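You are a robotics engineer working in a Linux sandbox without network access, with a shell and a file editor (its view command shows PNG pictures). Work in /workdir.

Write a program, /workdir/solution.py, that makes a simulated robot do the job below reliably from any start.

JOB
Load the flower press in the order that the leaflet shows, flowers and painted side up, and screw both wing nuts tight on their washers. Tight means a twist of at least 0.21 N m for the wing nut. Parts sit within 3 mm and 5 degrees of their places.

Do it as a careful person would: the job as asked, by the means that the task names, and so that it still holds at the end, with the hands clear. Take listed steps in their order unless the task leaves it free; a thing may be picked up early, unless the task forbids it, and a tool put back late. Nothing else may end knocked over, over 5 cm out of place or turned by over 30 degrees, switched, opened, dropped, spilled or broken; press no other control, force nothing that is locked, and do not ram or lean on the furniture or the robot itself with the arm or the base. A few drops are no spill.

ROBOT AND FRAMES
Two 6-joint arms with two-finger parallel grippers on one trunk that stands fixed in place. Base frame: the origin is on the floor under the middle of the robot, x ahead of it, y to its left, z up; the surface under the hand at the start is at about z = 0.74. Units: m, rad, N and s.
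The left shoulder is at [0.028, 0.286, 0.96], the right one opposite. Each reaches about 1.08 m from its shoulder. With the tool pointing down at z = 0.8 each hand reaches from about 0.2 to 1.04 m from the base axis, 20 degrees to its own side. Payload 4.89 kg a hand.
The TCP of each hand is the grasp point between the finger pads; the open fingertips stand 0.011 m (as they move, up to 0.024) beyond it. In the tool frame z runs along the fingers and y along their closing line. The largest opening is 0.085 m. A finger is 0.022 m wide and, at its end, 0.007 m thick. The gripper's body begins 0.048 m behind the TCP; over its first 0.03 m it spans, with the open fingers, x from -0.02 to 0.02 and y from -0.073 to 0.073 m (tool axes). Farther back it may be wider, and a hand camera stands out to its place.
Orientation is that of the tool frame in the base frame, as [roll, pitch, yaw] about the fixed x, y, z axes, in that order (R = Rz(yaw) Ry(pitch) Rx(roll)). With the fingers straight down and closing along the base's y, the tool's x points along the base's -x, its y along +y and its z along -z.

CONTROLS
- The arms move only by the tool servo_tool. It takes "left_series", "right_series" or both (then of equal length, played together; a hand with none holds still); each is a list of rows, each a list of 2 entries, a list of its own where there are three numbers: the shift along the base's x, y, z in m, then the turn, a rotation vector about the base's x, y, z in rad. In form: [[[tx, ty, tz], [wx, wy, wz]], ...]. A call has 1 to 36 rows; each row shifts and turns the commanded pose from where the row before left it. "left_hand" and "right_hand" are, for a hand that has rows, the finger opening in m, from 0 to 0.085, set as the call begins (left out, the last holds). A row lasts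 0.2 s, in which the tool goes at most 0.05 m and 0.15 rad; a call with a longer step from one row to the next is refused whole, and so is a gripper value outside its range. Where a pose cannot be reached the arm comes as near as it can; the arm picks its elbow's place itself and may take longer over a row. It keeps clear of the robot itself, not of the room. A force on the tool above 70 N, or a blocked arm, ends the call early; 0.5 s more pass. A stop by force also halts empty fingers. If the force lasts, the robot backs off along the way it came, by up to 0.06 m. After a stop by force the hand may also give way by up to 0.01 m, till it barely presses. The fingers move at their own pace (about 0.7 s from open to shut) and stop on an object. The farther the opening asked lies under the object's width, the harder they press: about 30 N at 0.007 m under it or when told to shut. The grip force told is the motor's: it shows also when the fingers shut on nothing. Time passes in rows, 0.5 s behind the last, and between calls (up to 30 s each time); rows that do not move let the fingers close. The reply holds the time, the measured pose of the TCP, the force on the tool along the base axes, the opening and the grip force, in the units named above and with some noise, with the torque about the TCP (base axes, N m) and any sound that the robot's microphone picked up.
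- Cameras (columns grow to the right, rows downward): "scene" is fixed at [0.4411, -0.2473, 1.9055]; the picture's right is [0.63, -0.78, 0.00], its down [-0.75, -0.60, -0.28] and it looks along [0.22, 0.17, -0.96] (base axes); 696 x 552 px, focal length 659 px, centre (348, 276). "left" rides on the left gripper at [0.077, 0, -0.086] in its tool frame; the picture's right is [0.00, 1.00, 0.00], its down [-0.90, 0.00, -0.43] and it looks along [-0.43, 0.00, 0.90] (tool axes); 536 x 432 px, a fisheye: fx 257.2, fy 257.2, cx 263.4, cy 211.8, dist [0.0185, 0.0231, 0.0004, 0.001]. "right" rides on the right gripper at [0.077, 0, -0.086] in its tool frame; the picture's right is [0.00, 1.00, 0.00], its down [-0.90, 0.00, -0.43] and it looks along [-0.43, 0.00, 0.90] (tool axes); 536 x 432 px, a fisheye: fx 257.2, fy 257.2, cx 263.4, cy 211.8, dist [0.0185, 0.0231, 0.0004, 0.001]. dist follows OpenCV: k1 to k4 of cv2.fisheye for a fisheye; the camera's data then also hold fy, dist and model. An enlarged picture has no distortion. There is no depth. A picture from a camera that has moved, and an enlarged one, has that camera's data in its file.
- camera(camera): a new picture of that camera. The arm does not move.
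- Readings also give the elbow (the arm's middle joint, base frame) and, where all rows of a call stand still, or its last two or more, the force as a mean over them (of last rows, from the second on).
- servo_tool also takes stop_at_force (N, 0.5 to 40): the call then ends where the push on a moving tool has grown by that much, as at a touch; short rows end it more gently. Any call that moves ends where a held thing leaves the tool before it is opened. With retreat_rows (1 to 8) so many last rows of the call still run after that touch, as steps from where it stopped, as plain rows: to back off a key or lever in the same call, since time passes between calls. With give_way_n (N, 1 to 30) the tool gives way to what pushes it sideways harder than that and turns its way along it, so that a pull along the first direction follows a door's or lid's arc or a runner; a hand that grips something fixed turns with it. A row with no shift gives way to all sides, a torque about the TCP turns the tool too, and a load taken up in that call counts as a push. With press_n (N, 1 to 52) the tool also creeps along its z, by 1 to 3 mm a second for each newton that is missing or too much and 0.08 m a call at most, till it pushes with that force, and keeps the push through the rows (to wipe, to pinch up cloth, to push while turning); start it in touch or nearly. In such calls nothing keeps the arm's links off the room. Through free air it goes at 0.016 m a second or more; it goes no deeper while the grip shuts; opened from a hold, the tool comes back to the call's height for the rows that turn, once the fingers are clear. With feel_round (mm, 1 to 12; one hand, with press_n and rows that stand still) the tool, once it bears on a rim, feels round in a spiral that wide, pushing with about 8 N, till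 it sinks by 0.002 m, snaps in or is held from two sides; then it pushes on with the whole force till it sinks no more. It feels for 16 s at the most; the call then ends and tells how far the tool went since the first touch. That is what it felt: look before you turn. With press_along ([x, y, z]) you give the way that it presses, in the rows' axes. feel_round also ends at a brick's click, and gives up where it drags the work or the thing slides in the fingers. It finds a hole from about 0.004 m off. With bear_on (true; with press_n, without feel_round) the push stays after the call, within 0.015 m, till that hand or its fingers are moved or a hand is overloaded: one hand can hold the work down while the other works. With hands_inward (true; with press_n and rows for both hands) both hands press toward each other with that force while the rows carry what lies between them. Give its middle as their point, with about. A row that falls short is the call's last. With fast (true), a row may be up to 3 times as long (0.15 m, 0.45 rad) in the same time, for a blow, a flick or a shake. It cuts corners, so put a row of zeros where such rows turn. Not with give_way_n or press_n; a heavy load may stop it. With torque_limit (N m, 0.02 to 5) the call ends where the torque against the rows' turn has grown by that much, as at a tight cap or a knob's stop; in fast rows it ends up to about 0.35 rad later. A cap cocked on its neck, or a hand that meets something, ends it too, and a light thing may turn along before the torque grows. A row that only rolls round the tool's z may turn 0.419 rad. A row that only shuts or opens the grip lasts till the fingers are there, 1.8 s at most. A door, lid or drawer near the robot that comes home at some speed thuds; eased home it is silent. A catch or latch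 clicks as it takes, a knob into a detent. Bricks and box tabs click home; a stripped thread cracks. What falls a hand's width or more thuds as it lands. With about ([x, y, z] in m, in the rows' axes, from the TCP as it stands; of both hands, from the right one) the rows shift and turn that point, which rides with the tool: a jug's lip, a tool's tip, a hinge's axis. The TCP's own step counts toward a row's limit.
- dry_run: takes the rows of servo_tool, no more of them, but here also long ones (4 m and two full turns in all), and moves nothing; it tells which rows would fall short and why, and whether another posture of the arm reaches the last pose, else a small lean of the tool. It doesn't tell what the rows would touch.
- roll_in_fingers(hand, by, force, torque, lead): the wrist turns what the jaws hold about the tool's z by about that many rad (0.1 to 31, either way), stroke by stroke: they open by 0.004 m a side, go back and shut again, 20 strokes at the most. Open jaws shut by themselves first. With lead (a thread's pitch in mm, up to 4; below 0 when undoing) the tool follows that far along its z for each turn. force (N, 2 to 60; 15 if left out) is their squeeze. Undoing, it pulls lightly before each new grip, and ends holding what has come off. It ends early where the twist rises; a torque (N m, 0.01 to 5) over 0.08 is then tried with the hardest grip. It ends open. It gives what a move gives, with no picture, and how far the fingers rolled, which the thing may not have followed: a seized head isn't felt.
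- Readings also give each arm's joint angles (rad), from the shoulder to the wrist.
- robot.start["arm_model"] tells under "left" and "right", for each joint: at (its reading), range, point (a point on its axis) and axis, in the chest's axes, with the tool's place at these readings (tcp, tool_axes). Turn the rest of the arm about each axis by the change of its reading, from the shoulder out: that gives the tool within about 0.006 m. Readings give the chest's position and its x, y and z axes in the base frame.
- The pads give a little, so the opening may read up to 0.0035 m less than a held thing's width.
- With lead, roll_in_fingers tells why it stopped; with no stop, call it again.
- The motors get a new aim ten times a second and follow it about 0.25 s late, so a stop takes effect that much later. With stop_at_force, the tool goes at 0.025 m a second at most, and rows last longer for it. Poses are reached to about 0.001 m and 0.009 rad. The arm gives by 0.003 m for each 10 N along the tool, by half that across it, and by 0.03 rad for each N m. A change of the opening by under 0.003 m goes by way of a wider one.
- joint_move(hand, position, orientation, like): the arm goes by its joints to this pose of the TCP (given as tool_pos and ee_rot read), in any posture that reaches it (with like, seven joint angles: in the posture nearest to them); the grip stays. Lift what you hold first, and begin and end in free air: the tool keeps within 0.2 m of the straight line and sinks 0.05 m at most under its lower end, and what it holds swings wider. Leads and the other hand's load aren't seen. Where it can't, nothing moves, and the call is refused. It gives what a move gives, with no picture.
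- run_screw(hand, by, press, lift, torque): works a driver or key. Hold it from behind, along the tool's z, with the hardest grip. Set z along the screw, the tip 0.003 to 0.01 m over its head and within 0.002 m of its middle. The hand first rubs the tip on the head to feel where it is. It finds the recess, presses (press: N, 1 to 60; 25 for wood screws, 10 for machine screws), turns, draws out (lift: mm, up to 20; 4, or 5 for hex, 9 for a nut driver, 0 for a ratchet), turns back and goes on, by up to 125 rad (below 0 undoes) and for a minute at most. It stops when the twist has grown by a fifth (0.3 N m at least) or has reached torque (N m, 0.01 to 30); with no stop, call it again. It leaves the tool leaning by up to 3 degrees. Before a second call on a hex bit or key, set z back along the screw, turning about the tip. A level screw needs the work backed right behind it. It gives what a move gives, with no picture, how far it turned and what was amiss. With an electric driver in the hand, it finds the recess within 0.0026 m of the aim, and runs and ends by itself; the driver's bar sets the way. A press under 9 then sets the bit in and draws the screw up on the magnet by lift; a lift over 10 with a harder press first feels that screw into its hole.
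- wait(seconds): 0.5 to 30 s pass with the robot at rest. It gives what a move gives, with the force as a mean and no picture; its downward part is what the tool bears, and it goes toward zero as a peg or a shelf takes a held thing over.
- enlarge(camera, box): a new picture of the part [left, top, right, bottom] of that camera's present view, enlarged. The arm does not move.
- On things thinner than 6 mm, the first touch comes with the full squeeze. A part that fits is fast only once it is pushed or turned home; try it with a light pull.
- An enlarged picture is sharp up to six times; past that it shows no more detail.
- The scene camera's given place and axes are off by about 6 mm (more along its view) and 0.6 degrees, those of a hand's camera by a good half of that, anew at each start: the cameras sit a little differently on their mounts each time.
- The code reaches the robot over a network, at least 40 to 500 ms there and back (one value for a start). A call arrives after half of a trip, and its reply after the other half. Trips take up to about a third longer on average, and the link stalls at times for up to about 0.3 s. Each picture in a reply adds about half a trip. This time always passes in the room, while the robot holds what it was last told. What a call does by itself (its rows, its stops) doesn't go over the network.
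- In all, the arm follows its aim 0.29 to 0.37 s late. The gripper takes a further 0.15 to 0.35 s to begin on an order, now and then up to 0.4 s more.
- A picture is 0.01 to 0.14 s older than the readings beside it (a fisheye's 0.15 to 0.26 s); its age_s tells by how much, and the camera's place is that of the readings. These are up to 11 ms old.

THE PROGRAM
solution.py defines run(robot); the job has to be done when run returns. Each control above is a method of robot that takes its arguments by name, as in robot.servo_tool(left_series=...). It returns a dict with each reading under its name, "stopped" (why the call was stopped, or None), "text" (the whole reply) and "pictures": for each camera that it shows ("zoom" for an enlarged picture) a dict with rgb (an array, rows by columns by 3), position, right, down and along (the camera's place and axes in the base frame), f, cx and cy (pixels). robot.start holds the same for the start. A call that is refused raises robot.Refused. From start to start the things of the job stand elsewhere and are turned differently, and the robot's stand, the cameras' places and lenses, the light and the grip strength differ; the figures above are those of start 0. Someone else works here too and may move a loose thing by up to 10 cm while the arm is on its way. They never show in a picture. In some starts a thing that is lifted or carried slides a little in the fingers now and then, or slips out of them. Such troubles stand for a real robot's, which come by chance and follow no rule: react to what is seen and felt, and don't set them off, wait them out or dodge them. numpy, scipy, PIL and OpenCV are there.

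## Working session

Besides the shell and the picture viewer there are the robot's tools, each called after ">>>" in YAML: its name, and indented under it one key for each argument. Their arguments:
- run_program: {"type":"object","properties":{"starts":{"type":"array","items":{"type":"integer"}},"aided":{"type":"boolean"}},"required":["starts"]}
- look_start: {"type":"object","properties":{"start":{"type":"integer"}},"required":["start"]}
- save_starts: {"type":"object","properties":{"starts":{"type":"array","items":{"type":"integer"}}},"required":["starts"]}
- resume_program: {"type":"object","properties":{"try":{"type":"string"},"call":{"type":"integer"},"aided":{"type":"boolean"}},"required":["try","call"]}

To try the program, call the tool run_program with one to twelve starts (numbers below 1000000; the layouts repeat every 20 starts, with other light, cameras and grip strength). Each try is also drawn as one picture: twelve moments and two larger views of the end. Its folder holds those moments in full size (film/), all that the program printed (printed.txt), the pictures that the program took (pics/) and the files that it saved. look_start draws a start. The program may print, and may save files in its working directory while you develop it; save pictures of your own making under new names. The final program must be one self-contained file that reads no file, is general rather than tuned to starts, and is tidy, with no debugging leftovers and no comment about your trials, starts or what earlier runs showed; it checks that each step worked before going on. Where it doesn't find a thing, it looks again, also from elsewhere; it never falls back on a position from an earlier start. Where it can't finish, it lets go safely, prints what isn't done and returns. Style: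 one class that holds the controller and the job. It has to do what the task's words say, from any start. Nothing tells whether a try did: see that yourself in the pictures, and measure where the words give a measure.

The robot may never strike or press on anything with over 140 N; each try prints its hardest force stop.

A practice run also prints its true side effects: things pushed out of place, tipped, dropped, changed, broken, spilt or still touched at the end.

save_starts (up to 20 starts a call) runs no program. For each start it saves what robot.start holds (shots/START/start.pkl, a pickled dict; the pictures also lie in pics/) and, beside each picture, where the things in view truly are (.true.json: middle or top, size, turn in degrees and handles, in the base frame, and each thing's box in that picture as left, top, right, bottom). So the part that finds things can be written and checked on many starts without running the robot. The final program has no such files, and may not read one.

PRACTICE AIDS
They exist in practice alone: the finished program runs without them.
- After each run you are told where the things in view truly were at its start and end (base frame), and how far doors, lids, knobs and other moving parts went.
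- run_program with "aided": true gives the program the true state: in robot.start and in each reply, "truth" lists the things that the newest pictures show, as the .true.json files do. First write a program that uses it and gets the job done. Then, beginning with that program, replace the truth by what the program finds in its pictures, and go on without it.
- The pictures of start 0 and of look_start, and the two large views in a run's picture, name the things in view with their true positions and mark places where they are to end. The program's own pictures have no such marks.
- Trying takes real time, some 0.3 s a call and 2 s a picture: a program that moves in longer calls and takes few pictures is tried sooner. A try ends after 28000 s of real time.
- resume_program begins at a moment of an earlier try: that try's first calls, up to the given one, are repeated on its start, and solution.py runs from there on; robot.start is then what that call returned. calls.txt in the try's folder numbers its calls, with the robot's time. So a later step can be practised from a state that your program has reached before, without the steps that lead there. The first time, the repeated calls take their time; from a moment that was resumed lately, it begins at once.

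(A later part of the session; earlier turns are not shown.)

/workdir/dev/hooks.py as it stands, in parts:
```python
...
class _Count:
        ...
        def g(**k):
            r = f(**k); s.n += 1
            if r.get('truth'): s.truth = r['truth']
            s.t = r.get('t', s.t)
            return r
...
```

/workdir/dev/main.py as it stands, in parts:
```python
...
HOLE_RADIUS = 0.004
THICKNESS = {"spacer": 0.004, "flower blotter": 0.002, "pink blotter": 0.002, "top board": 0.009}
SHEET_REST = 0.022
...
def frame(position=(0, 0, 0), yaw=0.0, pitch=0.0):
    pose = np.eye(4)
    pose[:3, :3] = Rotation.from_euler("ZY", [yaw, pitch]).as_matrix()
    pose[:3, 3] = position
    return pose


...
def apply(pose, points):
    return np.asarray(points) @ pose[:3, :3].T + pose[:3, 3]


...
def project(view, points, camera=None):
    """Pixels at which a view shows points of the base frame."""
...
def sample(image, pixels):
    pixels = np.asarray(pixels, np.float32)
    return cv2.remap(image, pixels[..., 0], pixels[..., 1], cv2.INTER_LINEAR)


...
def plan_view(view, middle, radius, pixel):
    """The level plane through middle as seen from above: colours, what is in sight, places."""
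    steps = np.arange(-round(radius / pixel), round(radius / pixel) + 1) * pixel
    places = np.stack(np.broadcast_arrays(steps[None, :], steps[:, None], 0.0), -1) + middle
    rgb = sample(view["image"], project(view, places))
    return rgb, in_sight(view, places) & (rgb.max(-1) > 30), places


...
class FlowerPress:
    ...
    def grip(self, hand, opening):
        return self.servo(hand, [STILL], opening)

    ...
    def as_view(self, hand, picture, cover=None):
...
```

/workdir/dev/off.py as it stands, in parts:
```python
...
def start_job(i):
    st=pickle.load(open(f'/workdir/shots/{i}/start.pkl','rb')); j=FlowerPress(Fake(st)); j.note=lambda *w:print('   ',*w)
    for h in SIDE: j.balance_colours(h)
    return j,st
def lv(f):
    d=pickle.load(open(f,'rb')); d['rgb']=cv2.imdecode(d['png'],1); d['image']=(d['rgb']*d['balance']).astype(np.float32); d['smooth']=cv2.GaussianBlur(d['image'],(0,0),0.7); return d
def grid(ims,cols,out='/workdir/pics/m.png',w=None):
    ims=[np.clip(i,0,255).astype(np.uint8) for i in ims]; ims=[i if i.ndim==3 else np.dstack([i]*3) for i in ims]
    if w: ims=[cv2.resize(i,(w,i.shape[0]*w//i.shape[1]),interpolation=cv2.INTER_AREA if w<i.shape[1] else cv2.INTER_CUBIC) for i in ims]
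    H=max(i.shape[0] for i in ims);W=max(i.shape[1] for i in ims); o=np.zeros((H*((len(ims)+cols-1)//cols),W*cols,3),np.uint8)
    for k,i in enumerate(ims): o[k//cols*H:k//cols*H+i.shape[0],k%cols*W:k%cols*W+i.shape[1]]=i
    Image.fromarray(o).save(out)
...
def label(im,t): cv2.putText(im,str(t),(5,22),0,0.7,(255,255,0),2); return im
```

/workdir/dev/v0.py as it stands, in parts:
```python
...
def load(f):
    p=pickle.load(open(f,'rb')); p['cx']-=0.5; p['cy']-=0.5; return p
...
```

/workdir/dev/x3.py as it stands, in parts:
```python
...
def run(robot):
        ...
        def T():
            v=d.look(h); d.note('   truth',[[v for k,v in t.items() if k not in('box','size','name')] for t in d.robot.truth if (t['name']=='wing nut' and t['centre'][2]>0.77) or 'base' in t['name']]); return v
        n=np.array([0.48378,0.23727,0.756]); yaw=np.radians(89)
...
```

```bash
cd /workdir; cat runs/008_start1/log.txt | cut -c1-260 | tr -d "'"
```

```text
[3 421s v2] nut [0.48360263 0.23767362 0.75599999] 0.875
[4 424s v2] settle [-1.   2.9  0.1  3.  -0.6 -3.2]
[5 426s v2] settle [-0.3  1.  -0.2  5.   1.5 -3.3]
[6 427s v2] settle [ 0.3  0.3 -1.2 -3.  -1.5  5.7]
[7 428s v2] settle [-0.5 -0.3 -0.1 -4.1 -3.5 -3.3]
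[8 430s v2] down ([0.484, 0.2385, 0.782], np.float64(89.2), [0.4, 0.3, -0.6], [0.0, 0.0, 0.05], 0.0106, 0.0, )
[8 430s v2] exp held [0.00093594 0.0002922  0.02599769]
[11 434s v4] grip ([0.4839, 0.2385, 0.7819], np.float64(89.2), [0.3, 0.4, -0.3], [-0.02, 0.04, -0.03], 0.0028, 38.3, )
[17 440s v8] bolt [ 0.55326356 -0.0688498   0.80049999] [ 0.55328957 -0.06864616  0.80049999] 1.0
[18 444s v8] settle [-2.   0.6 -0.9  0.   1.6  2.4]
[19 445s v8] settle [ 0.3  1.3 -1.4 -0.   1.6 -4.6]
[20 446s v8] settle [-0.2 -0.  -0.2 -0.   1.6 -4.6]
[21 450s v8] stopped: stopped in row 13 (left hand): the force on the tool changed by as much as was asked; the commanded pose now lies on the rows line, as far along as the tool got
[21 450s v8] touch ([0.5531, -0.0683, 0.8271], np.float64(90.2), [1.3, -0.5, 0.9], [0.03, 0.0, -0.02], 0.0028, 38.9, stopped in row 13 (left hand): the force on the tool changed by as much as was asked; the )
[22 450s v9]    truth [[[0.619, -0.092, 0.77], 161.0, 0, [0.74, 0.801]], [[0.553, -0.069, 0.802], 90.0, 0, [0.793, 0.811]]]
[23 454s v9] press ([0.5531, -0.0683, 0.8271], np.float64(90.2), [-1.0, 0.6, 2.8], [0.04, -0.02, 0.0], 0.0028, 38.8, )
[24 454s v10]    truth [[[0.619, -0.092, 0.77], 161.0, 0, [0.74, 0.801]], [[0.553, -0.069, 0.802], 90.0, 0, [0.793, 0.811]]]
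[25 460s v10] turn ([0.5523, -0.068, 0.8263], np.float64(-90.2), [-2.5, -1.5, 3.8], [-0.03, 0.03, 0.02], 0.0028, 38.5, )
[26 460s v11]    truth [[[0.618, -0.092, 0.77], 160.0, 0, [0.74, 0.801]], [[0.552, -0.067, 0.802], -90.0, 0, [0.793, 0.81]]]
[27 463s v11] pull ([0.5532, -0.0677, 0.8271], np.float64(-90.3), [-2.1, 0.5, -1.9], [0.03, 0.03, -0.03], 0.0028, 38.9, )
[28 466s v11] back ([0.5534, -0.0681, 0.8267], np.float64(-90.2), [-0.6, 0.0, 3.1], [0.02, 0.01, 0.01], 0.0028, 39.3, )
[29 468s v11] open ([0.5533, -0.0681, 0.8254], np.float64(-90.2), [-0.5, 0.6, -0.1], [0.0, -0.01, -0.01], 0.0417, 0.0, )
[31 472s v11] settle [0.  0.3 1.8 0.  0.4 4.4]
[32 474s v11] settle [-0.5 -0.2  1.   0.   0.4  4.4]
[33 475s v11] settle [-0.5 -0.1 -0.1  0.  -1.6 -3.6]
[34 475s v12]    truth [[[0.619, -0.092, 0.77], 159.0, 0, [0.74, 0.801]], [[0.553, -0.067, 0.802], -90.0, 0, [0.793, 0.81]]]
[35 479s v12] grip ([0.5535, -0.0675, 0.814], np.float64(90.2), [0.2, 0.8, 0.2], [0.0, 0.01, -0.02], 0.0129, 44.1, )
[36 479s v13]    truth [[[0.619, -0.092, 0.77], 159.0, 0, [0.74, 0.801]], [[0.553, -0.067, 0.802], -90.0, 0, [0.793, 0.81]]]
[38 483s v14] stroke 0 ([0.5533, -0.067, 0.8135], np.float64(-89.9), [0.0, 0.7, 0.1], [-0.01, 0.06, 0.02], 0.0129, 43.7, )
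[39 483s v15]    truth [[[0.619, -0.092, 0.771], 159.0, 0, [0.74, 0.801]], [[0.553, -0.067, 0.801], 90.0, 0, [0.792, 0.81]]]
[40 488s v15] back ([0.5529, -0.0665, 0.8148], np.float64(89.9), [0.3, 0.3, -0.7], [-0.03, 0.01, 0.01], 0.0425, 0.0, )
[41 490s v15] grip ([0.5531, -0.0664, 0.8149], np.float64(89.9), [0.5, 0.8, 0.3], [-0.02, 0.02, 0.03], 0.0127, 29.8, )
[42 493s v15] stroke 1 ([0.5531, -0.0673, 0.8144], np.float64(-89.7), [-0.1, -0.2, -0.2], [0.01, -0.01, 0.0], 0.0127, 29.7, )
[43 493s v16]    truth [[[0.618, -0.092, 0.77], 159.0, 0, [0.74, 0.801]], [[0.553, -0.067, 0.801], -90.0, 0, [0.792, 0.809]]]
[44 497s v16] back ([0.5524, -0.0668, 0.8137], np.float64(90.0), [-0.1, 0.3, 0.1], [0.02, 0.0, 0.03], 0.0419, 0.0, )
[45 500s v16] grip ([0.5525, -0.0667, 0.8137], np.float64(90.0), [1.3, 0.1, 0.1], [-0.02, -0.01, -0.01], 0.013, 43.9, )
[46 503s v16] stroke 2 ([0.5526, -0.0668, 0.8136], np.float64(-90.0), [1.1, -0.3, 0.2], [-0.05, 0.03, 0.04], 0.013, 43.6, )
[47 503s v17]    truth [[[0.618, -0.092, 0.771], 159.0, 0, [0.74, 0.801]], [[0.553, -0.067, 0.8], 90.0, 0, [0.792, 0.809]]]
[48 507s v17] back ([0.5528, -0.0673, 0.8141], np.float64(90.0), [0.6, -0.4, 0.3], [-0.03, -0.05, 0.04], 0.0424, 0.1, )
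[49 509s v17] grip ([0.5526, -0.0673, 0.8142], np.float64(90.0), [-0.5, 0.0, 0.7], [-0.04, -0.02, 0.0], 0.0129, 29.4, )
[50 512s v17] stroke 3 ([0.5524, -0.0679, 0.8141], np.float64(-89.9), [-0.5, 0.8, -0.7], [-0.01, 0.01, 0.02], 0.0129, 29.4, )
[51 512s v18]    truth [[[0.618, -0.093, 0.771], 159.0, 0, [0.74, 0.801]], [[0.552, -0.068, 0.8], -90.0, 0, [0.791, 0.808]]]
[52 517s v18] back ([0.5529, -0.0663, 0.8141], np.float64(90.0), [0.6, -0.3, -0.3], [-0.01, 0.02, 0.04], 0.0419, 0.2, )
[53 519s v18] grip ([0.5525, -0.0674, 0.8139], np.float64(90.0), [-0.3, -1.0, -0.1], [0.01, 0.0, 0.03], 0.0125, 26.2, )
[54 522s v18] stroke 4 ([0.5524, -0.0676, 0.814], np.float64(-89.8), [-0.9, 0.7, 0.6], [-0.05, 0.02, 0.03], 0.0125, 26.5, )
[55 522s v19]    truth [[[0.617, -0.092, 0.771], 158.0, 0, [0.74, 0.801]], [[0.552, -0.067, 0.799], 90.0, 0, [0.791, 0.808]]]
[56 526s v19] back ([0.5519, -0.0663, 0.8137], np.float64(89.9), [-0.2, -0.1, 0.8], [0.0, 0.0, -0.01], 0.0419, 0.0, )
[57 529s v19] grip ([0.5522, -0.0662, 0.8138], np.float64(89.9), [0.0, 0.3, 0.1], [-0.03, 0.02, 0.03], 0.0128, 43.2, )
[58 532s v19] stroke 5 ([0.5535, -0.067, 0.8136], np.float64(-89.7), [-2.0, 0.5, 0.2], [-0.07, -0.07, 0.05], 0.0128, 43.6, )
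[59 532s v20]    truth [[[0.618, -0.093, 0.771], 158.0, 0, [0.74, 0.801]], [[0.553, -0.067, 0.799], -89.0, 0, [0.79, 0.807]]]
[60 536s v20] back ([0.5523, -0.0662, 0.8144], np.float64(90.0), [-0.3, 0.2, 0.0], [0.02, -0.03, 0.0], 0.0417, 0.0, )
[61 538s v20] grip ([0.5525, -0.0662, 0.8145], np.float64(90.0), [0.9, 0.4, 0.4], [-0.02, 0.0, -0.01], 0.0128, 28.1, )
[62 541s v20] stroke 6 ([0.5532, -0.0668, 0.814], np.float64(-89.8), [-0.8, 0.0, -0.4], [0.01, 0.0, 0.02], 0.0128, 27.9, )
[63 541s v21]    truth [[[0.618, -0.092, 0.77], 158.0, 0, [0.74, 0.801]], [[0.553, -0.066, 0.798], 92.0, 0, [0.789, 0.807]]]
[64 545s v21] back ([0.5533, -0.0671, 0.8138], np.float64(89.8), [0.1, -0.5, 1.5], [0.02, -0.02, 0.04], 0.042, 0.1, )
[65 548s v21] grip ([0.5533, -0.0671, 0.8138], np.float64(89.8), [-0.3, -0.2, -0.3], [-0.01, 0.01, -0.03], 0.0129, 44.0, )
[66 555s v21] stroke 7 ([0.5521, -0.0673, 0.8138], np.float64(-90.0), [-0.2, 0.2, 0.3], [-0.02, 0.0, 0.06], 0.0129, 43.6, )
[67 555s v22]    truth [[[0.617, -0.094, 0.771], 158.0, 0, [0.74, 0.801]], [[0.552, -0.068, 0.798], -88.0, 0, [0.789, 0.806]]]
[68 560s v22] back ([0.5524, -0.0674, 0.8143], np.float64(89.9), [-0.7, 0.2, -0.1], [-0.02, 0.02, 0.0], 0.0418, 0.1, )
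[69 562s v22] grip ([0.5523, -0.0672, 0.8143], np.float64(89.9), [0.5, 1.3, 0.8], [-0.02, 0.0, 0.0], 0.0128, 28.0, )
[70 569s v22] stroke 8 ([0.5523, -0.0673, 0.8144], np.float64(-89.7), [0.5, -0.2, 0.4], [0.0, 0.05, 0.04], 0.0128, 27.9, )
[71 569s v23]    truth [[[0.617, -0.093, 0.771], 157.0, 0, [0.74, 0.802]], [[0.552, -0.067, 0.798], 94.0, 0, [0.789, 0.806]]]
[72 574s v23] back ([0.5532, -0.067, 0.8137], np.float64(90.0), [-0.4, -0.1, 0.6], [-0.02, 0.0, 0.01], 0.0419, 0.1, )
[73 576s v23] grip ([0.5533, -0.0675, 0.8135], np.float64(90.0), [-1.5, 1.4, 0.0], [0.05, 0.01, 0.03], 0.0126, 44.0, )
[74 584s v23] stroke 9 ([0.5532, -0.0673, 0.8134], np.float64(-89.9), [0.0, -0.2, 0.4], [0.01, -0.07, 0.03], 0.0126, 43.6, )
[75 584s v24]    truth [[[0.618, -0.095, 0.771], 157.0, 0, [0.74, 0.801]], [[0.553, -0.068, 0.797], -86.0, 0, [0.788, 0.806]]]
[76 588s v24] back ([0.5526, -0.067, 0.8148], np.float64(89.9), [0.1, 0.0, -0.3], [0.03, -0.01, -0.03], 0.0412, 0.0, )
[77 590s v24] grip ([0.5529, -0.0671, 0.8148], np.float64(89.9), [0.9, 0.2, 0.2], [0.05, 0.0, -0.01], 0.0128, 26.4, )
[78 598s v24] stroke 10 ([0.5527, -0.066, 0.814], np.float64(-89.7), [-0.7, 0.9, -0.6], [-0.02, 0.0, 0.02], 0.0119, 43.4, )
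[79 598s v25]    truth [[[0.617, -0.094, 0.77], 156.0, 0, [0.74, 0.801]], [[0.553, -0.065, 0.796], 110.0, 0, [0.787, 0.805]]]
[80 603s v25] back ([0.5527, -0.0669, 0.814], np.float64(89.8), [-0.2, -0.4, -1.0], [0.0, 0.0, 0.01], 0.0419, 0.0, )
[81 606s v25] grip ([0.5527, -0.067, 0.8141], np.float64(89.9), [-1.1, 0.4, -0.7], [0.01, -0.01, 0.05], 0.0118, 44.0, )
[82 608s v25] stopped: stopped in row 5 (left hand): the torque grew by the amount asked; the commanded pose is now the measured one
[82 608s v25] stroke 11 ([0.5521, -0.0672, 0.8144], np.float64(65.7), [-1.0, -0.9, 0.5], [-0.06, 0.03, -0.12], 0.0118, 44.0, stopped in row 5 (left hand): the torque grew by the amount asked; the commanded pose is n)
[83 608s v26]    truth [[[0.616, -0.095, 0.77], 155.0, 0, [0.74, 0.801]], [[0.553, -0.066, 0.796], 86.0, 0, [0.787, 0.805]]]
[84 612s v26] still ([0.5521, -0.0672, 0.8144], np.float64(66.1), [-1.9, -0.5, 0.5], [-0.04, 0.0, -0.03], 0.0118, 43.8, )
[85 614s v26] step ([0.5522, -0.067, 0.8144], np.float64(63.3), [-0.6, 0.4, -0.1], [0.04, -0.01, 0.06], 0.0118, 43.8, )
[86 614s v27]    truth [[[0.616, -0.095, 0.77], 155.0, 0, [0.74, 0.801]], [[0.553, -0.065, 0.796], 83.0, 0, [0.787, 0.805]]]
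[87 618s v27] step ([0.5521, -0.0669, 0.8144], np.float64(60.4), [0.0, 1.0, -0.1], [0.02, 0.02, 0.09], 0.0118, 43.8, )
[88 618s v28]    truth [[[0.616, -0.095, 0.77], 155.0, 0, [0.74, 0.801]], [[0.553, -0.065, 0.796], 80.0, 0, [0.787, 0.805]]]
[89 621s v28] step ([0.552, -0.0669, 0.8144], np.float64(57.6), [-0.5, -0.7, 0.3], [0.01, 0.03, 0.06], 0.0118, 43.9, )
[90 621s v29]    truth [[[0.616, -0.095, 0.77], 155.0, 0, [0.74, 0.801]], [[0.553, -0.065, 0.796], 78.0, 0, [0.787, 0.805]]]
[91 624s v29] step ([0.552, -0.0668, 0.8143], np.float64(54.7), [-0.3, 0.7, 0.0], [-0.02, 0.02, 0.13], 0.0118, 43.6, )
[92 624s v30]    truth [[[0.616, -0.095, 0.77], 155.0, 0, [0.74, 0.801]], [[0.553, -0.065, 0.796], 75.0, 0, [0.787, 0.805]]]
[93 628s v30] press ([0.552, -0.0669, 0.8143], np.float64(54.7), [-2.6, 3.2, 13.2], [0.08, 0.11, 0.05], 0.0118, 43.8, )
[94 628s v31]    truth [[[0.616, -0.095, 0.77], 155.0, 0, [0.74, 0.801]], [[0.553, -0.065, 0.796], 75.0, 0, [0.787, 0.805]]]
[96 632s v32] step ([0.552, -0.0668, 0.8143], np.float64(51.4), [-2.3, 2.7, 11.3], [0.04, 0.08, 0.1], 0.0118, 43.7, )
[97 632s v33]    truth [[[0.616, -0.095, 0.77], 155.0, 0, [0.74, 0.801]], [[0.553, -0.065, 0.796], 72.0, 0, [0.787, 0.805]]]
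[98 636s v33] step ([0.5519, -0.0668, 0.8143], np.float64(48.0), [-2.7, 2.9, 12.7], [0.06, 0.12, 0.1], 0.0118, 44.2, )
[99 636s v34]    truth [[[0.616, -0.095, 0.77], 155.0, 0, [0.74, 0.801]], [[0.553, -0.065, 0.796], 68.0, 0, [0.787, 0.805]]]
[100 639s v34] step ([0.5519, -0.0667, 0.8143], np.float64(44.4), [-3.4, 3.1, 13.0], [0.03, 0.09, 0.12], 0.0118, 44.0, )
[101 639s v35]    truth [[[0.616, -0.095, 0.77], 155.0, 0, [0.74, 0.801]], [[0.553, -0.065, 0.796], 65.0, 0, [0.787, 0.805]]]
[102 642s v35] step ([0.5519, -0.0667, 0.8143], np.float64(41.1), [-3.3, 3.4, 12.2], [0.06, 0.11, 0.15], 0.0118, 44.5, )
[103 642s v36]    truth [[[0.616, -0.095, 0.77], 155.0, 0, [0.74, 0.801]], [[0.553, -0.065, 0.796], 62.0, 0, [0.787, 0.805]]]
[104 646s v36] step ([0.5519, -0.0667, 0.814], np.float64(37.8), [-3.2, 1.3, 12.9], [0.05, 0.1, 0.14], 0.0122, 43.5, )
[105 646s v37]    truth [[[0.616, -0.095, 0.77], 155.0, 0, [0.74, 0.801]], [[0.553, -0.065, 0.796], 59.0, 0, [0.787, 0.805]]]
[106 649s v37] step ([0.5519, -0.0667, 0.814], np.float64(34.5), [-1.9, 1.3, 10.7], [0.07, 0.1, 0.14], 0.0122, 43.9, )
[107 649s v38]    truth [[[0.616, -0.095, 0.77], 155.0, 0, [0.74, 0.801]], [[0.553, -0.065, 0.796], 56.0, 0, [0.787, 0.805]]]
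[108 653s v38] step ([0.5519, -0.0666, 0.8139], np.float64(30.9), [-3.1, 1.9, 10.7], [0.05, 0.09, 0.18], 0.0122, 43.5, )
[109 653s v39]    truth [[[0.617, -0.095, 0.77], 155.0, 0, [0.74, 0.801]], [[0.553, -0.065, 0.796], 52.0, 0, [0.787, 0.805]]]
[110 656s v39] step ([0.5519, -0.0666, 0.8139], np.float64(27.6), [-3.3, 3.4, 13.7], [0.07, 0.09, 0.18], 0.0122, 43.8, )
[111 656s v40]    truth [[[0.617, -0.095, 0.77], 155.0, 0, [0.74, 0.801]], [[0.553, -0.066, 0.796], 49.0, 0, [0.787, 0.805]]]
[112 659s v40] step ([0.552, -0.0665, 0.8139], np.float64(24.2), [-3.3, 2.8, 11.9], [0.07, 0.15, 0.27], 0.0122, 43.4, )
[113 659s v41]    truth [[[0.617, -0.095, 0.77], 155.0, 0, [0.74, 0.801]], [[0.553, -0.066, 0.796], 46.0, 0, [0.787, 0.805]]]
[114 663s v41] step ([0.552, -0.0665, 0.8139], np.float64(20.9), [-3.1, 1.8, 13.0], [0.07, 0.15, 0.24], 0.0122, 43.7, )
[115 663s v42]    truth [[[0.617, -0.096, 0.77], 155.0, 0, [0.74, 0.801]], [[0.553, -0.066, 0.796], 43.0, 0, [0.787, 0.805]]]
[116 666s v42] step ([0.5521, -0.0664, 0.8139], np.float64(17.3), [-2.6, 2.3, 12.6], [0.06, 0.14, 0.31], 0.0122, 43.7, )
[117 666s v43]    truth [[[0.617, -0.096, 0.77], 155.0, 0, [0.74, 0.801]], [[0.553, -0.066, 0.796], 39.0, 0, [0.787, 0.805]]]
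[118 670s v43] step ([0.5522, -0.0664, 0.8139], np.float64(13.9), [-2.9, 2.3, 12.4], [0.12, 0.14, 0.27], 0.0122, 43.8, )
[119 670s v44]    truth [[[0.617, -0.096, 0.77], 154.0, 0, [0.74, 0.801]], [[0.554, -0.066, 0.796], 36.0, 0, [0.787, 0.805]]]
[120 673s v44] step ([0.5527, -0.0665, 0.8139], np.float64(10.6), [-1.3, 3.5, 13.2], [0.11, 0.16, 0.32], 0.0122, 43.5, )
[121 673s v45]    truth [[[0.616, -0.098, 0.77], 153.0, 0, [0.74, 0.801]], [[0.554, -0.066, 0.796], 33.0, 0, [0.787, 0.805]]]
[122 676s v45] step ([0.5533, -0.0669, 0.8141], np.float64(7.0), [-0.5, 2.6, 12.5], [0.09, 0.11, 0.3], 0.0122, 43.9, )
[123 676s v46]    truth [[[0.616, -0.101, 0.77], 151.0, 0, [0.74, 0.801]], [[0.554, -0.067, 0.796], 29.0, 0, [0.787, 0.805]]]
[123 676s v46] t: 676.5
left_tool_pos: [0.5533, -0.0669, 0.8141]
left_ee_rot: [3.129, 0.0, -3.02]
left_wrist_force: [-0.5, 2.6, 12.5]
left_mean force: [-0.24, 1.82, 12.23]
left_wrist_torque: [0.09, 0.11, 0.3]
left_width: 0.0122
left_grasp_force: 43.9
left_joint angles: [0.588, 0.681, 0.0, 1.527, 2.201, 1.58, 0.709]
left_elbow: [0.2799, 0.2685, 1.2939]
right_tool_pos: [0.5599, -0.4495, 0.978]
right_ee_rot: [3.142, -0.002, 3.136]
right_wrist_force: [-0.1, -0.2, 0.1]
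right_mean force: [0.08, -0.08, 0.14]
right_wrist_torque: [-0.01, 0.01, -0.01]
right_width: 0.0854
right_grasp_force: 0.0
right_joint angles: [-0.33, 0.065, 0.0, 1.939, 2.002, 1.571, -0.325]
right_elbow: [0.0875, -0.4207, 1.3857]
left joints allow a turn about the tools z of: [3.665, -2.269]
chest position: [-0.0003, 0.0002, 0.9599]
chest axes: [[1.0, 0.0, 0.0002], [0.0, 1.0, -0.0001], [-0.0002, 0.0001, 1.0]]
[126 682s v47]    truth [[[0.616, -0.101, 0.77], 151.0, 0, [0.74, 0.801]], [[0.555, -0.067, 0.796], 29.0, 0, [0.787, 0.805]]]
```

```bash
cd /workdir
ls -l --time-style=full-iso runs/008_start1/ | awk '{print $7,$9}' | sort | cut -c1-8,19- | awk 'NR%4==1' | tr '\n' ' '; echo; ls -l --time-style=full-iso runs/007_start1/ | awk '{print $7,$9}' | sort | cut -c1-8,19- | awk 'NR%4==1'| tr '\n' ' '; echo
cat > dev/lay.py <<'EOF'
from off import *
ims=[]
for i in range(20):
    T={}
    for c in ('scene','left','right'):
        for t in json.load(open(f'/workdir/shots/{i}/pics/000_{c}.true.json'))['things']: T[(t['name'],tuple(t['centre']))]=t
    im=np.full((330,620,3),255,np.uint8)
    px=lambda p:np.c_[310-np.atleast_2d(p)[:,1]*440, 330-(np.atleast_2d(p)[:,0]-0.33)*440]
    for t in T.values():
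        P=frame(t['centre'],np.radians(t['yaw'])); s=np.array(t['size'])/2
        c=apply(P,[(s[0],s[1],0),(-s[0],s[1],0),(-s[0],-s[1],0),(s[0],-s[1],0)])
        col={'wing nut':(255,0,0),'washer':(0,0,255),'flower press base':(160,80,0),'flower press leaflet':(0,150,0)}.get(t['name'],(120,120,120))
        cv2.polylines(im,[px(c).round().astype(np.int32)],True,col,2 if t['name'] in('wing nut','washer') else 1)
    cv2.putText(im,str(i),(5,25),0,0.9,(0,0,0),2); cv2.rectangle(im,(0,0),(619,329),(0,0,0)); ims.append(im)
    print(i,[ (t['centre'],t['yaw']) for t in T.values() if t['name']=='wing nut'], set(t['name'] for t in T.values())-{'wing nut','washer','flower press base','flower press leaflet','corrugated spacer','flower blotter','pink blotter','press top board','blotter tray','spacer tray'}, max(t['tilt'] for t in T.values() if 'leaf' not in t['name']))
grid(ims,4,w=480)
EOF
cd dev && python3 lay.py
```

```text
  06:29:01 printed.txt 06:29:22 v004.pkl 06:29:42 v008.pkl 06:33:18 v012.pkl 06:35:32 v016.pkl 06:40:21 v020.pkl 06:46:57 v024.pkl 06:50:18 v028.pkl 06:51:27 v032.pkl 06:52:58 v036.pkl 06:54:30 v040.pkl 06:55:56 v044.pkl 06:56:53 log.txt 
  06:17:02 printed.txt 06:19:35 v004.pkl 06:19:59 v008.pkl 06:20:22 v011.pkl 06:21:20 v015.pkl 06:22:34 v019.pkl 06:25:14 log.txt 
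0 [([0.741, 0.455, 0.749], -106.0), ([0.768, -0.568, 0.749], -155.0)] set() 0
1 [([0.484, 0.238, 0.757], 89.0), ([0.481, -0.444, 0.757], 147.0)] set() 2
2 [([0.456, -0.016, 0.749], -22.0), ([0.739, -0.221, 0.749], -142.0)] set() 0
3 [([0.543, -0.093, 0.749], -100.0), ([0.515, 0.05, 0.749], -170.0)] set() 0
4 [([0.542, 0.304, 0.757], 143.0), ([0.566, -0.269, 0.757], -37.0)] set() 2
5 [([0.424, 0.202, 0.749], 117.0), ([0.423, -0.277, 0.749], 111.0)] set() 0
6 [([0.563, -0.009, 0.749], 157.0), ([0.564, -0.141, 0.749], -29.0)] set() 0
7 [([0.442, 0.333, 0.749], 151.0), ([0.456, -0.027, 0.749], 137.0)] set() 0
8 [([0.655, -0.055, 0.749], -156.0), ([0.552, -0.204, 0.749], 60.0)] set() 0
9 [([0.708, 0.406, 0.749], 23.0), ([0.681, -0.152, 0.749], -168.0)] set() 0
10 [([0.469, -0.011, 0.749], -130.0), ([0.609, -0.553, 0.749], 81.0)] set() 0
11 [([0.658, -0.163, 0.749], 38.0), ([0.632, -0.227, 0.749], -63.0)] set() 0
12 [([0.581, 0.002, 0.749], -29.0), ([0.612, 0.136, 0.749], 74.0)] set() 0
13 [([0.661, 0.471, 0.749], -152.0), ([0.714, -0.064, 0.749], 52.0)] set() 0
14 [([0.489, -0.09, 0.749], 40.0), ([0.573, -0.211, 0.749], 41.0)] set() 0
15 [([0.542, -0.034, 0.749], 112.0), ([0.774, -0.555, 0.749], 87.0)] set() 0
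16 [([0.52, 0.08, 0.749], 140.0), ([0.756, -0.62, 0.749], -36.0)] set() 0
17 [([0.485, 0.388, 0.749], 23.0), ([0.494, -0.268, 0.749], 17.0)] set() 0
18 [([0.386, -0.005, 0.749], -130.0), ([0.46, -0.055, 0.749], -170.0)] set() 0
19 [([0.542, 0.347, 0.749], -105.0), ([0.534, -0.12, 0.749], 161.0)] set() 0
```

View /workdir/pics/m.png

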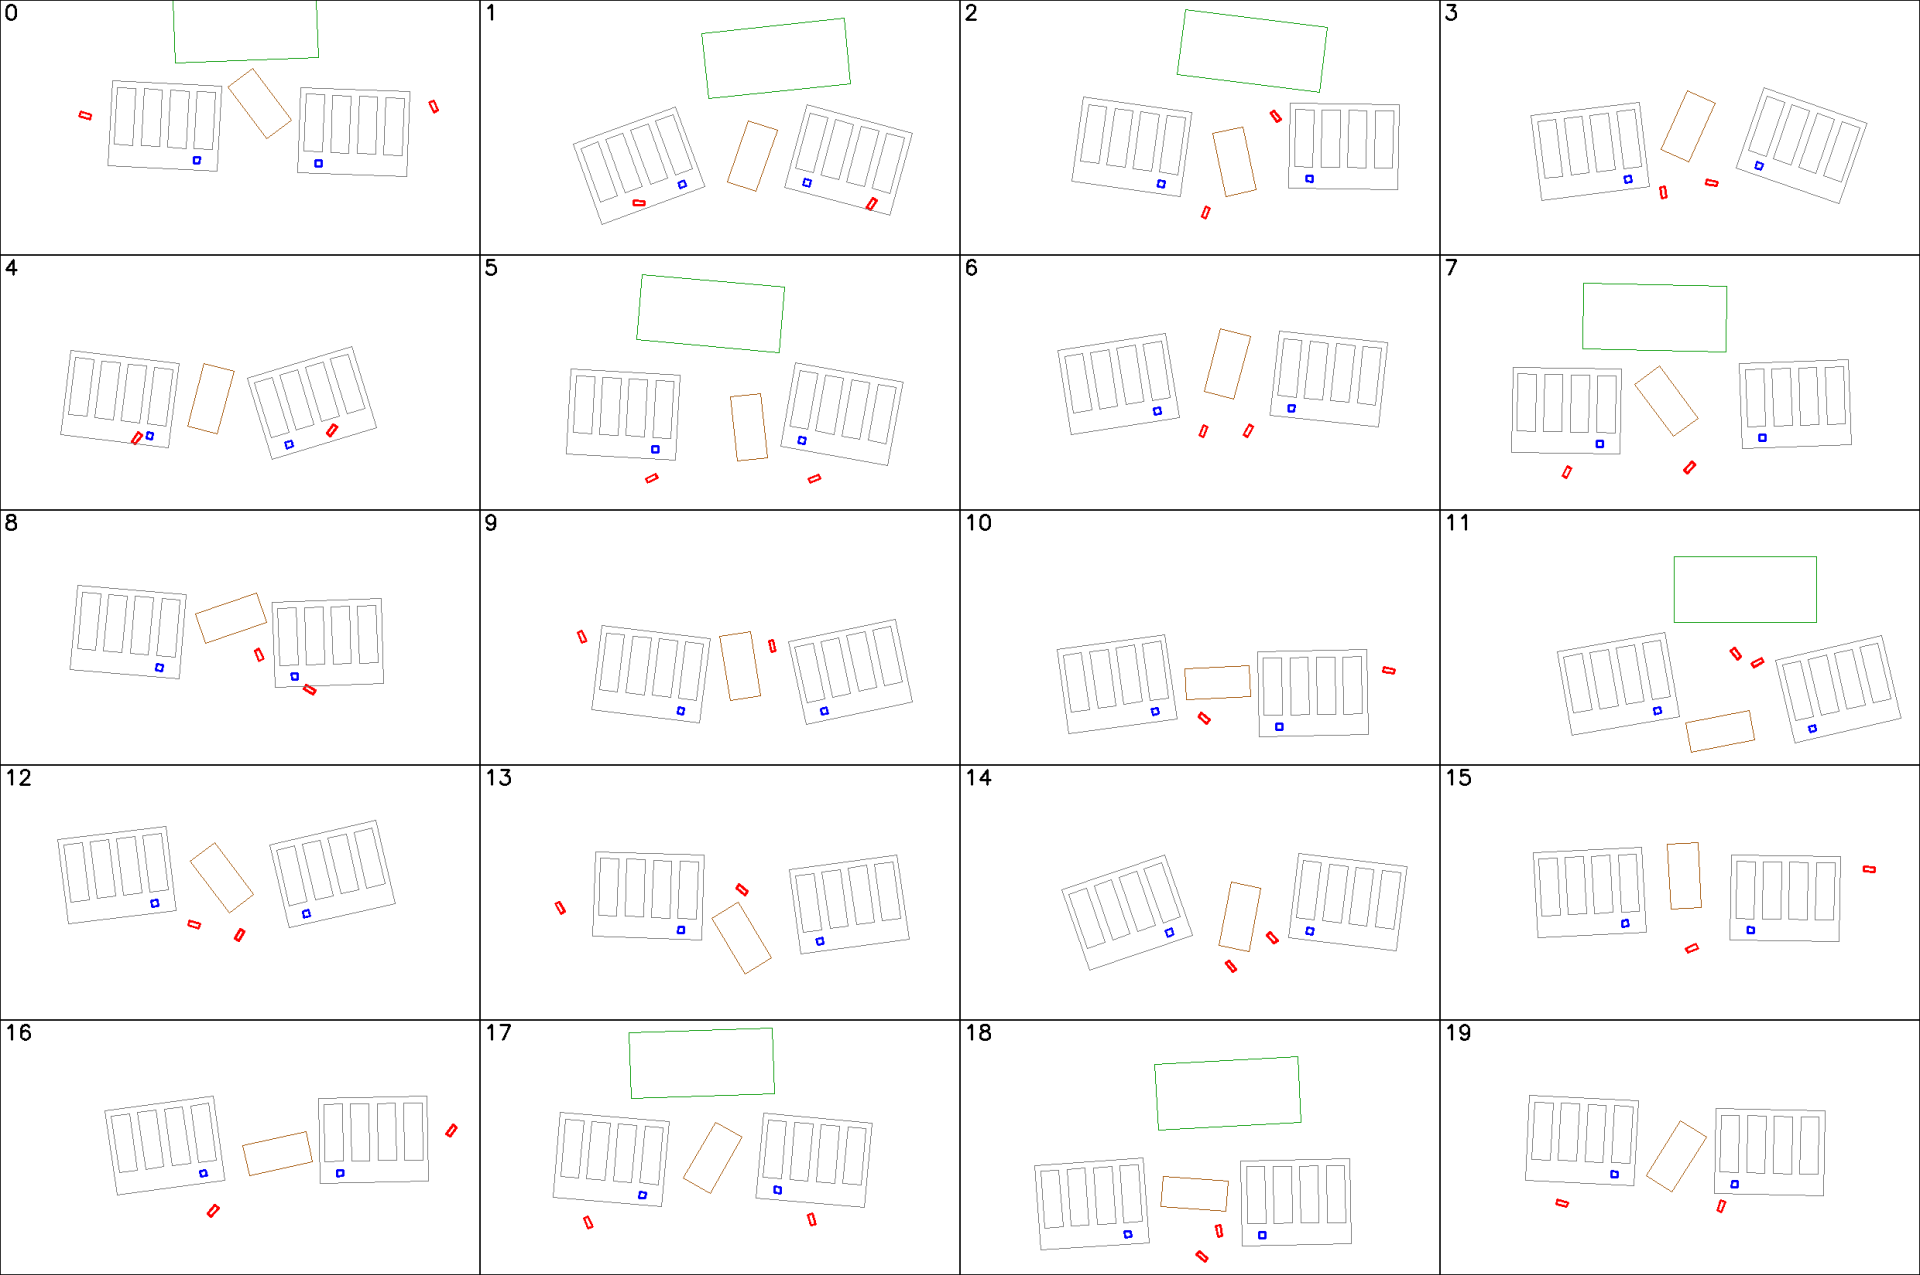

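```bash
cd /workdir/dev && cat > t4.py <<'EOF'
from off import *
ims=[]
for i in (1,4,8):
    j,st=start_job(i); T={}
    for c in ('scene','left','right'):
        for t in json.load(open(f'/workdir/shots/{i}/pics/000_{c}.true.json'))['things']: T[(t['name'],tuple(t['centre']))]=t
    print(i,[(t['name'],t['centre'],t['tilt'],t['foot_top_z']) for t in T.values() if t['tilt'] and 'leaf' not in t['name']])
    for t in T.values():
        if t['name']=='wing nut':
            j.balance['scene']=np.ones(3)
            for h in ('left' if t['centre'][1]>0 else 'right','scene'):
                p=st['pictures'][h]
                if h=='scene':
                    j.mount['scene']=np.eye(4); j.state=dict(st,scene_tool_pos=[0,0,3],scene_ee_rot=[0,0,0],scene_width=0)
                v=j.as_view(h,p); rgb,seen,pl=plan_view(v,np.array(t['centre']),0.06,0.0003)
                ims.append(label(np.ascontiguousarray(rgb.transpose(1,0,2)[::-1,::-1]),f'{i} {h}'))
grid(ims,4,w=330)
EOF
python3 t4.py
```

```text
1 [('wing nut', [0.481, -0.444, 0.757], 2, [0.748, 0.766])]
4 [('wing nut', [0.542, 0.304, 0.757], 2, [0.748, 0.766])]
8 []
```

View /workdir/pics/m.png

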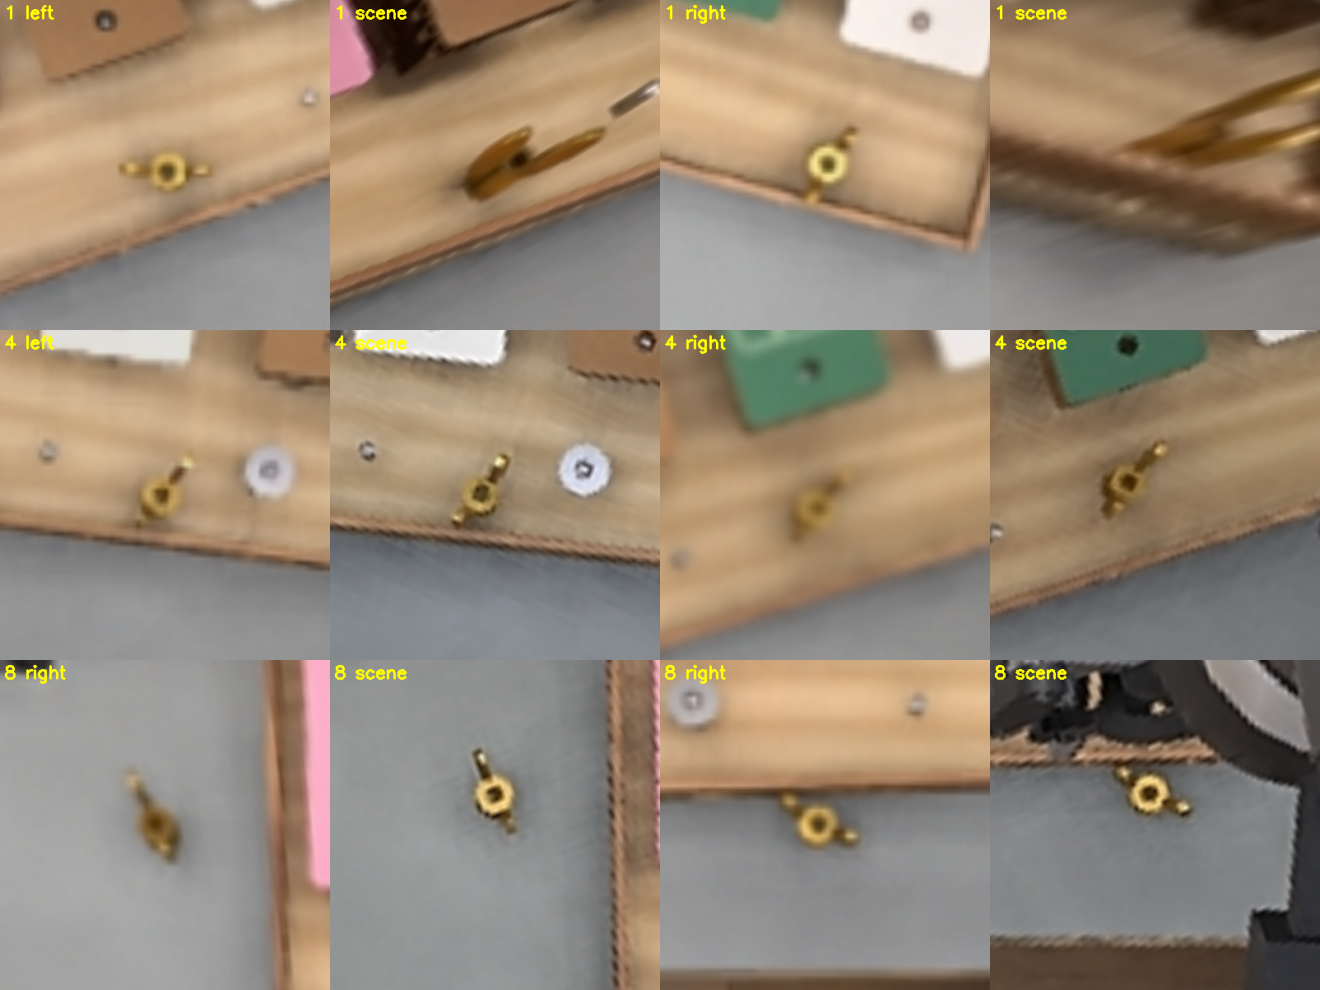

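```bash
cd /workdir && grep -v settle runs/005_start1/log.txt | cut -c1-170 | head -90
```

```text
[3 4s v1] base [ 0.618  -0.0946  0.7624] -0.3286 contrast 0.43 share 1.0
[5 9s v2] base [ 0.6211 -0.0961  0.7624] -0.3303 contrast 0.47 share 0.98
[7 13s v3] base [ 0.6219 -0.0944  0.7627] -0.329 contrast 0.43 share 1.0
[9 16s v4] base [ 0.6409 -0.102   0.7619] -0.3332 contrast 0.56 share 0.66
[11 20s v5] base [ 0.6214 -0.0945  0.7627] -0.3294 contrast 0.41 share 0.97
[13 24s v6] base [ 0.6211 -0.0922  0.7623] -0.3301 contrast 0.55 share 0.98
[13 24s v6] calibration left [-0.83 -1.26  6.43 -1.67  5.97 -2.94  2.88  1.46 -0.24  3.1   0.24] median miss 0.07001110966791102
[15 28s v7] measure base [ 0.621  -0.0943  0.7559] -0.3262 share 0.99
[17 32s v8] spacer [0.6009 0.2825 0.7644] 0.3495 contrast 0.75 share 0.99
[19 36s v9] spacer [0.6015 0.2823 0.7663] 0.3492 contrast 0.63 share 0.83
[25 47s v9] grip 0.0542 43.1 [-0.2, -0.3, -0.6]
[28 50s v10] held [-0.71 -0.37 10.69] [13.  1.  2.] share 0.89
[30 55s v11] held [-0.85 -0.8   8.7 ] [20. 23. -0.] share 0.74
[30 55s v11] hover base [ 0.6213 -0.0944  0.756 ] -0.3253 share 1.0 32
[33 61s v11] in None [0.6201, -0.0913, 0.8068] [-0.3, -0.1, -0.3]
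[34 63s v11] down None [0.6201, -0.0921, 0.7782] [-0.4, 0.3, 2.0]
[37 67s v12] measure base [ 0.6203 -0.0923  0.7562] -0.328 share 0.99
[37 67s v12] placed [  0.6   0.5   3.9 -10.7   0.7   0.4] share 0.81 stack 0.004
[39 72s v13] flower blotter [0.6278 0.2091 0.7631] 0.3497 contrast 0.71 share 1.0
[41 75s v14] flower blotter [0.6284 0.2089 0.7636] 0.3491 contrast 0.61 share 0.99
[44 82s v14] grip 0.0539 43.1 [0.7, -0.2, 0.3]
[47 85s v15] held [ 0.01 -0.55 12.21] [15. 10. -1.] share 0.87
[49 89s v16] held [-0.28 -0.19 12.75] [25.  9. -0.] share 0.84
[49 89s v16] hover base [ 0.6206 -0.0926  0.756 ] -0.327 share 1.0 71
[51 94s v16] in None [0.6196, -0.0918, 0.8081] [-0.3, 0.0, 0.1]
[52 96s v16] down None [0.6198, -0.0913, 0.7818] [-0.7, 0.3, 0.7]
[55 100s v17] measure base [ 0.6197 -0.0921  0.7561] -0.3292 share 0.99
[55 100s v17] placed [ 0.2  1.   6.7  3.7  1.8 -0.5] share 0.94 stack 0.006
[57 104s v18] pink blotter [0.5741 0.3562 0.7637] 0.3474 contrast 0.69 share 1.0
[59 108s v19] pink blotter [0.5747 0.3556 0.7634] 0.3492 contrast 0.88 share 0.99
[63 117s v19] grip 0.0538 43.0 [0.4, 0.9, -0.2]
[66 120s v20] held [-0.64 -0.37 12.78] [-13.  -1.  -2.] share 0.88
[68 125s v21] held [-0.47 -0.41 12.8 ] [-7.  0. -1.] share 0.9
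[68 125s v21] hover base [ 0.62   -0.0924  0.756 ] -0.329 share 1.0 44
[73 134s v21] in None [0.6201, -0.0909, 0.8097] [0.8, -1.1, 0.0]
[74 136s v21] down None [0.62, -0.0905, 0.7833] [-0.1, 0.5, 0.0]
[77 140s v22] measure base [ 0.6196 -0.0924  0.7561] -0.3291 share 0.99
[77 140s v22] placed [0.2 0.6 8.9 4.7 5.8 0.9] share 0.94 stack 0.008
[79 145s v23] spacer [0.6543 0.1353 0.7645] 0.3532 contrast 0.59 share 0.97
[81 149s v24] spacer [0.6555 0.1359 0.7653] 0.3492 contrast 0.63 share 0.92
[84 155s v24] grip 0.054 42.8 [0.0, 0.8, 0.5]
[87 159s v25] held [-0.21 -0.56 11.14] [12.  3. -2.] share 0.92
[89 162s v26] held [-0.48 -0.59 11.03] [ 9.  4. -2.] share 0.83
[89 162s v26] hover base [ 0.62   -0.0925  0.756 ] -0.3285 share 1.0 45
[92 168s v26] in None [0.6193, -0.0903, 0.8087] [-0.1, -0.5, 0.1]
[93 171s v26] down None [0.6185, -0.0911, 0.7851] [0.0, -0.1, 0.2]
[96 174s v27] measure base [ 0.619  -0.0914  0.7561] -0.3293 share 0.99
[96 174s v27] placed [  0.3   0.2  13.9  -2.1 -13.    0.2] share 0.88 stack 0.012
[99 183s v28] base [ 0.617  -0.0931  0.7546] -0.3255 contrast 0.7 share 0.98
[101 187s v29] base [ 0.6187 -0.0934  0.7544] -0.3271 contrast 0.65 share 1.0
[103 190s v30] base [ 0.6414 -0.1001  0.7558] -0.328 contrast 0.57 share 0.65
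[105 194s v31] base [ 0.6207 -0.0913  0.7544] -0.3275 contrast 0.7 share 0.97
[107 198s v32] base [ 0.6206 -0.0894  0.7548] -0.3256 contrast 0.77 share 0.98
[107 198s v32] calibration right [ 2.19 -1.7  -1.03 -0.78 -2.95  1.95 -0.56  0.14 -1.5  -0.03  0.41] median miss 0.08499068161760606
[109 203s v33] measure base [ 0.6182 -0.091   0.7549] -0.3303 share 0.99
[111 206s v34] flower blotter [ 0.5994 -0.4942  0.7627] -0.261 contrast 0.7 share 0.99
[113 211s v35] flower blotter [ 0.6002 -0.4942  0.7625] -0.2621 contrast 0.67 share 0.96
[117 219s v35] grip 0.0539 42.9 [0.0, -0.3, 0.1]
[120 222s v36] held [-0.28  0.01 13.23] [-14.   5.   0.] share 0.85
[122 227s v37] held [-0.33 -0.12 14.03] [-13.   5.  -1.] share 0.86
[122 227s v37] hover base [ 0.6186 -0.0914  0.756 ] -0.33 share 0.98 45
[127 235s v37] stopped: stopped in row 4 (right hand): the force on the tool changed by as much as was asked; the commanded pose now lies on the row's line, as far along 
[127 235s v37] in stopped in row 4 (right hand): the force on the tool changed by as much as was asked; the commanded pose now lies on the row's line, as far along as the
[128 238s v37] down None [0.6197, -0.0903, 0.7897] [-0.1, 0.7, -0.1]
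[131 242s v38] measure base [ 0.6189 -0.0907  0.7552] -0.3324 share 0.98
[131 242s v38] placed [ 1.1  0.5 13.6  2.1  4.4 -3.7] share 0.92 stack 0.014
[133 245s v39] pink blotter [ 0.6598 -0.2682  0.7624] -0.2627 contrast 0.79 share 0.99
[135 248s v40] pink blotter [ 0.6603 -0.2682  0.7624] -0.2621 contrast 0.87 share 0.99
[140 258s v40] grip 0.0541 43.2 [0.1, 0.3, 0.1]
[143 261s v41] held [ 0.33 -0.41 13.31] [ 6.  6. -1.] share 0.86
[145 265s v42] held [ 0.31 -0.26 13.01] [19.  5. -0.] share 0.84
[145 265s v42] hover base [ 0.6189 -0.091   0.756 ] -0.3301 share 0.96 71
[148 271s v42] stopped: stopped in row 5 (right hand): the force on the tool changed by as much as was asked; the commanded pose now lies on the row's line, as far along 
[148 271s v42] in stopped in row 5 (right hand): the force on the tool changed by as much as was asked; the commanded pose now lies on the row's line, as far along as the
[149 273s v42] down None [0.6197, -0.0909, 0.7919] [0.8, 0.5, -0.2]
[152 277s v43] measure base [ 0.6187 -0.0909  0.7553] -0.3293 share 0.98
[152 277s v43] placed [ 0.4  0.3 15.1  3.2  6.4 -1.5] share 0.94 stack 0.016
[154 280s v44] spacer [ 0.6398 -0.3432  0.7653] -0.2614 contrast 0.67 share 0.94
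[156 284s v45] spacer [ 0.6404 -0.3436  0.765 ] -0.2603 contrast 0.64 share 0.83
[162 295s v45] grip 0.0539 43.4 [0.1, 0.2, 3.2]
[165 298s v46] held [-0.07 -0.32 12.16] [10. -1. -1.] share 0.86
[167 302s v47] held [-0.03 -0.43 12.05] [14.  0. -0.] share 0.83
[167 302s v47] hover base [ 0.6186 -0.091   0.756 ] -0.3296 share 0.97 70
[171 309s v47] in None [0.6193, -0.0918, 0.8109] [-1.2, 0.6, -1.2]
[172 311s v47] down None [0.6186, -0.0925, 0.7926] [-0.9, 0.1, 0.5]
[175 315s v48] measure base [ 0.6186 -0.0914  0.7554] -0.3311 share 0.88
[175 315s v48] placed [ 0.5 -0.4 20.1 -4.8 28.9 -3.2] share 0.81 stack 0.02
[177 318s v49] top board [ 0.6196 -0.419   0.7688] -0.264 contrast 0.81 share 0.95
[179 322s v50] top board [ 0.6202 -0.4189  0.7692] -0.2617 contrast 0.82 share 0.96
[183 330s v50] grip 0.0541 43.0 [-0.2, -0.3, 0.5]
```

```bash
cd /workdir/dev && cat > t5.py <<'EOF'
from off import *
def radial(v,c,r0,r1,n=72):
    a=np.linspace(0,2*np.pi,n,endpoint=False); r=np.arange(r0,r1,0.00002)
    P=np.array(c)+np.stack([np.cos(a)[:,None]*r,np.sin(a)[:,None]*r,0*a[:,None]*r],-1)
    im=sample(v['smooth'],project(v,P)); g=np.linalg.norm(im[:,6:]-im[:,:-6],axis=2); rr=r[3:-3][g.argmax(1)]
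    A=np.c_[np.ones(n),np.cos(a),np.sin(a)]; w=np.ones(n)
    for _ in range(10):
        s=np.linalg.lstsq(A*w[:,None],rr*w,rcond=None)[0]; e=rr-A@s; w=1/np.sqrt(1+(e/0.00005)**2)
    return s*1000, np.median(abs(e))*1000
for f,c in (('007_start1/v002',(0.48366,0.2375,0.756)),('008_start1/v002',(0.4836,0.23767,0.756)),('006_start1/v015',(0.48378,0.23727,0.756))):
    v=lv(f'/workdir/runs/{f}.pkl'); print('nut',radial(v,c,0.0056,0.0075),radial(v,c,0.0025,0.004))
v=lv('/workdir/runs/006_start1/v005.pkl'); c=(0.53864,0.11145,0.7626); print('washer',radial(v,c,0.008,0.010),radial(v,c,0.0028,0.004))
v=lv('/workdir/runs/006_start1/v013.pkl'); c=(0.55326,-0.06885,0.7866); print('washer',radial(v,c,0.0075,0.0105)); c=(0.55326,-0.06885,0.8005);print('bolt',radial(v,c,0.0015,0.0025))
ims=[]
for f in ('006_start1/v007','006_start1/v009','008_start1/v004','008_start1/v006','008_start1/v014','008_start1/v032'):
    v=lv(f'/workdir/runs/{f}.pkl'); im=v['image'].copy()
    for z in np.arange(0.014,0.036,0.002):
        for x in np.arange(-0.018,0.0181,0.002):
            pass
    ims.append(im)
grid(ims,3)
EOF
python3 t5.py
```

```text
nut (array([6.4595, 0.0042, 0.0026]), np.float64(0.016569822683278838)) (array([ 3.3557, -0.0032,  0.0037]), np.float64(0.014400132943493587))
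nut (array([6.4695, 0.0006, 0.0008]), np.float64(0.011420238157089369)) (array([ 3.3531, -0.0032,  0.0048]), np.float64(0.01184870305218121))
nut (array([ 6.4568,  0.0003, -0.0087]), np.float64(0.017598003366226314)) (array([ 3.3604, -0.005 , -0.0021]), np.float64(0.01690330220639226))
washer (array([8.9448, 0.0131, 0.0031]), np.float64(0.022104768996351193)) (array([3.3641, 0.0095, 0.0208]), np.float64(0.011045048003021805))
washer (array([8.9789, 0.0231, 0.4531]), np.float64(0.01920437354323637))
bolt (array([ 1.9835,  0.0038, -0.0004]), np.float64(0.012755434977110465))
```

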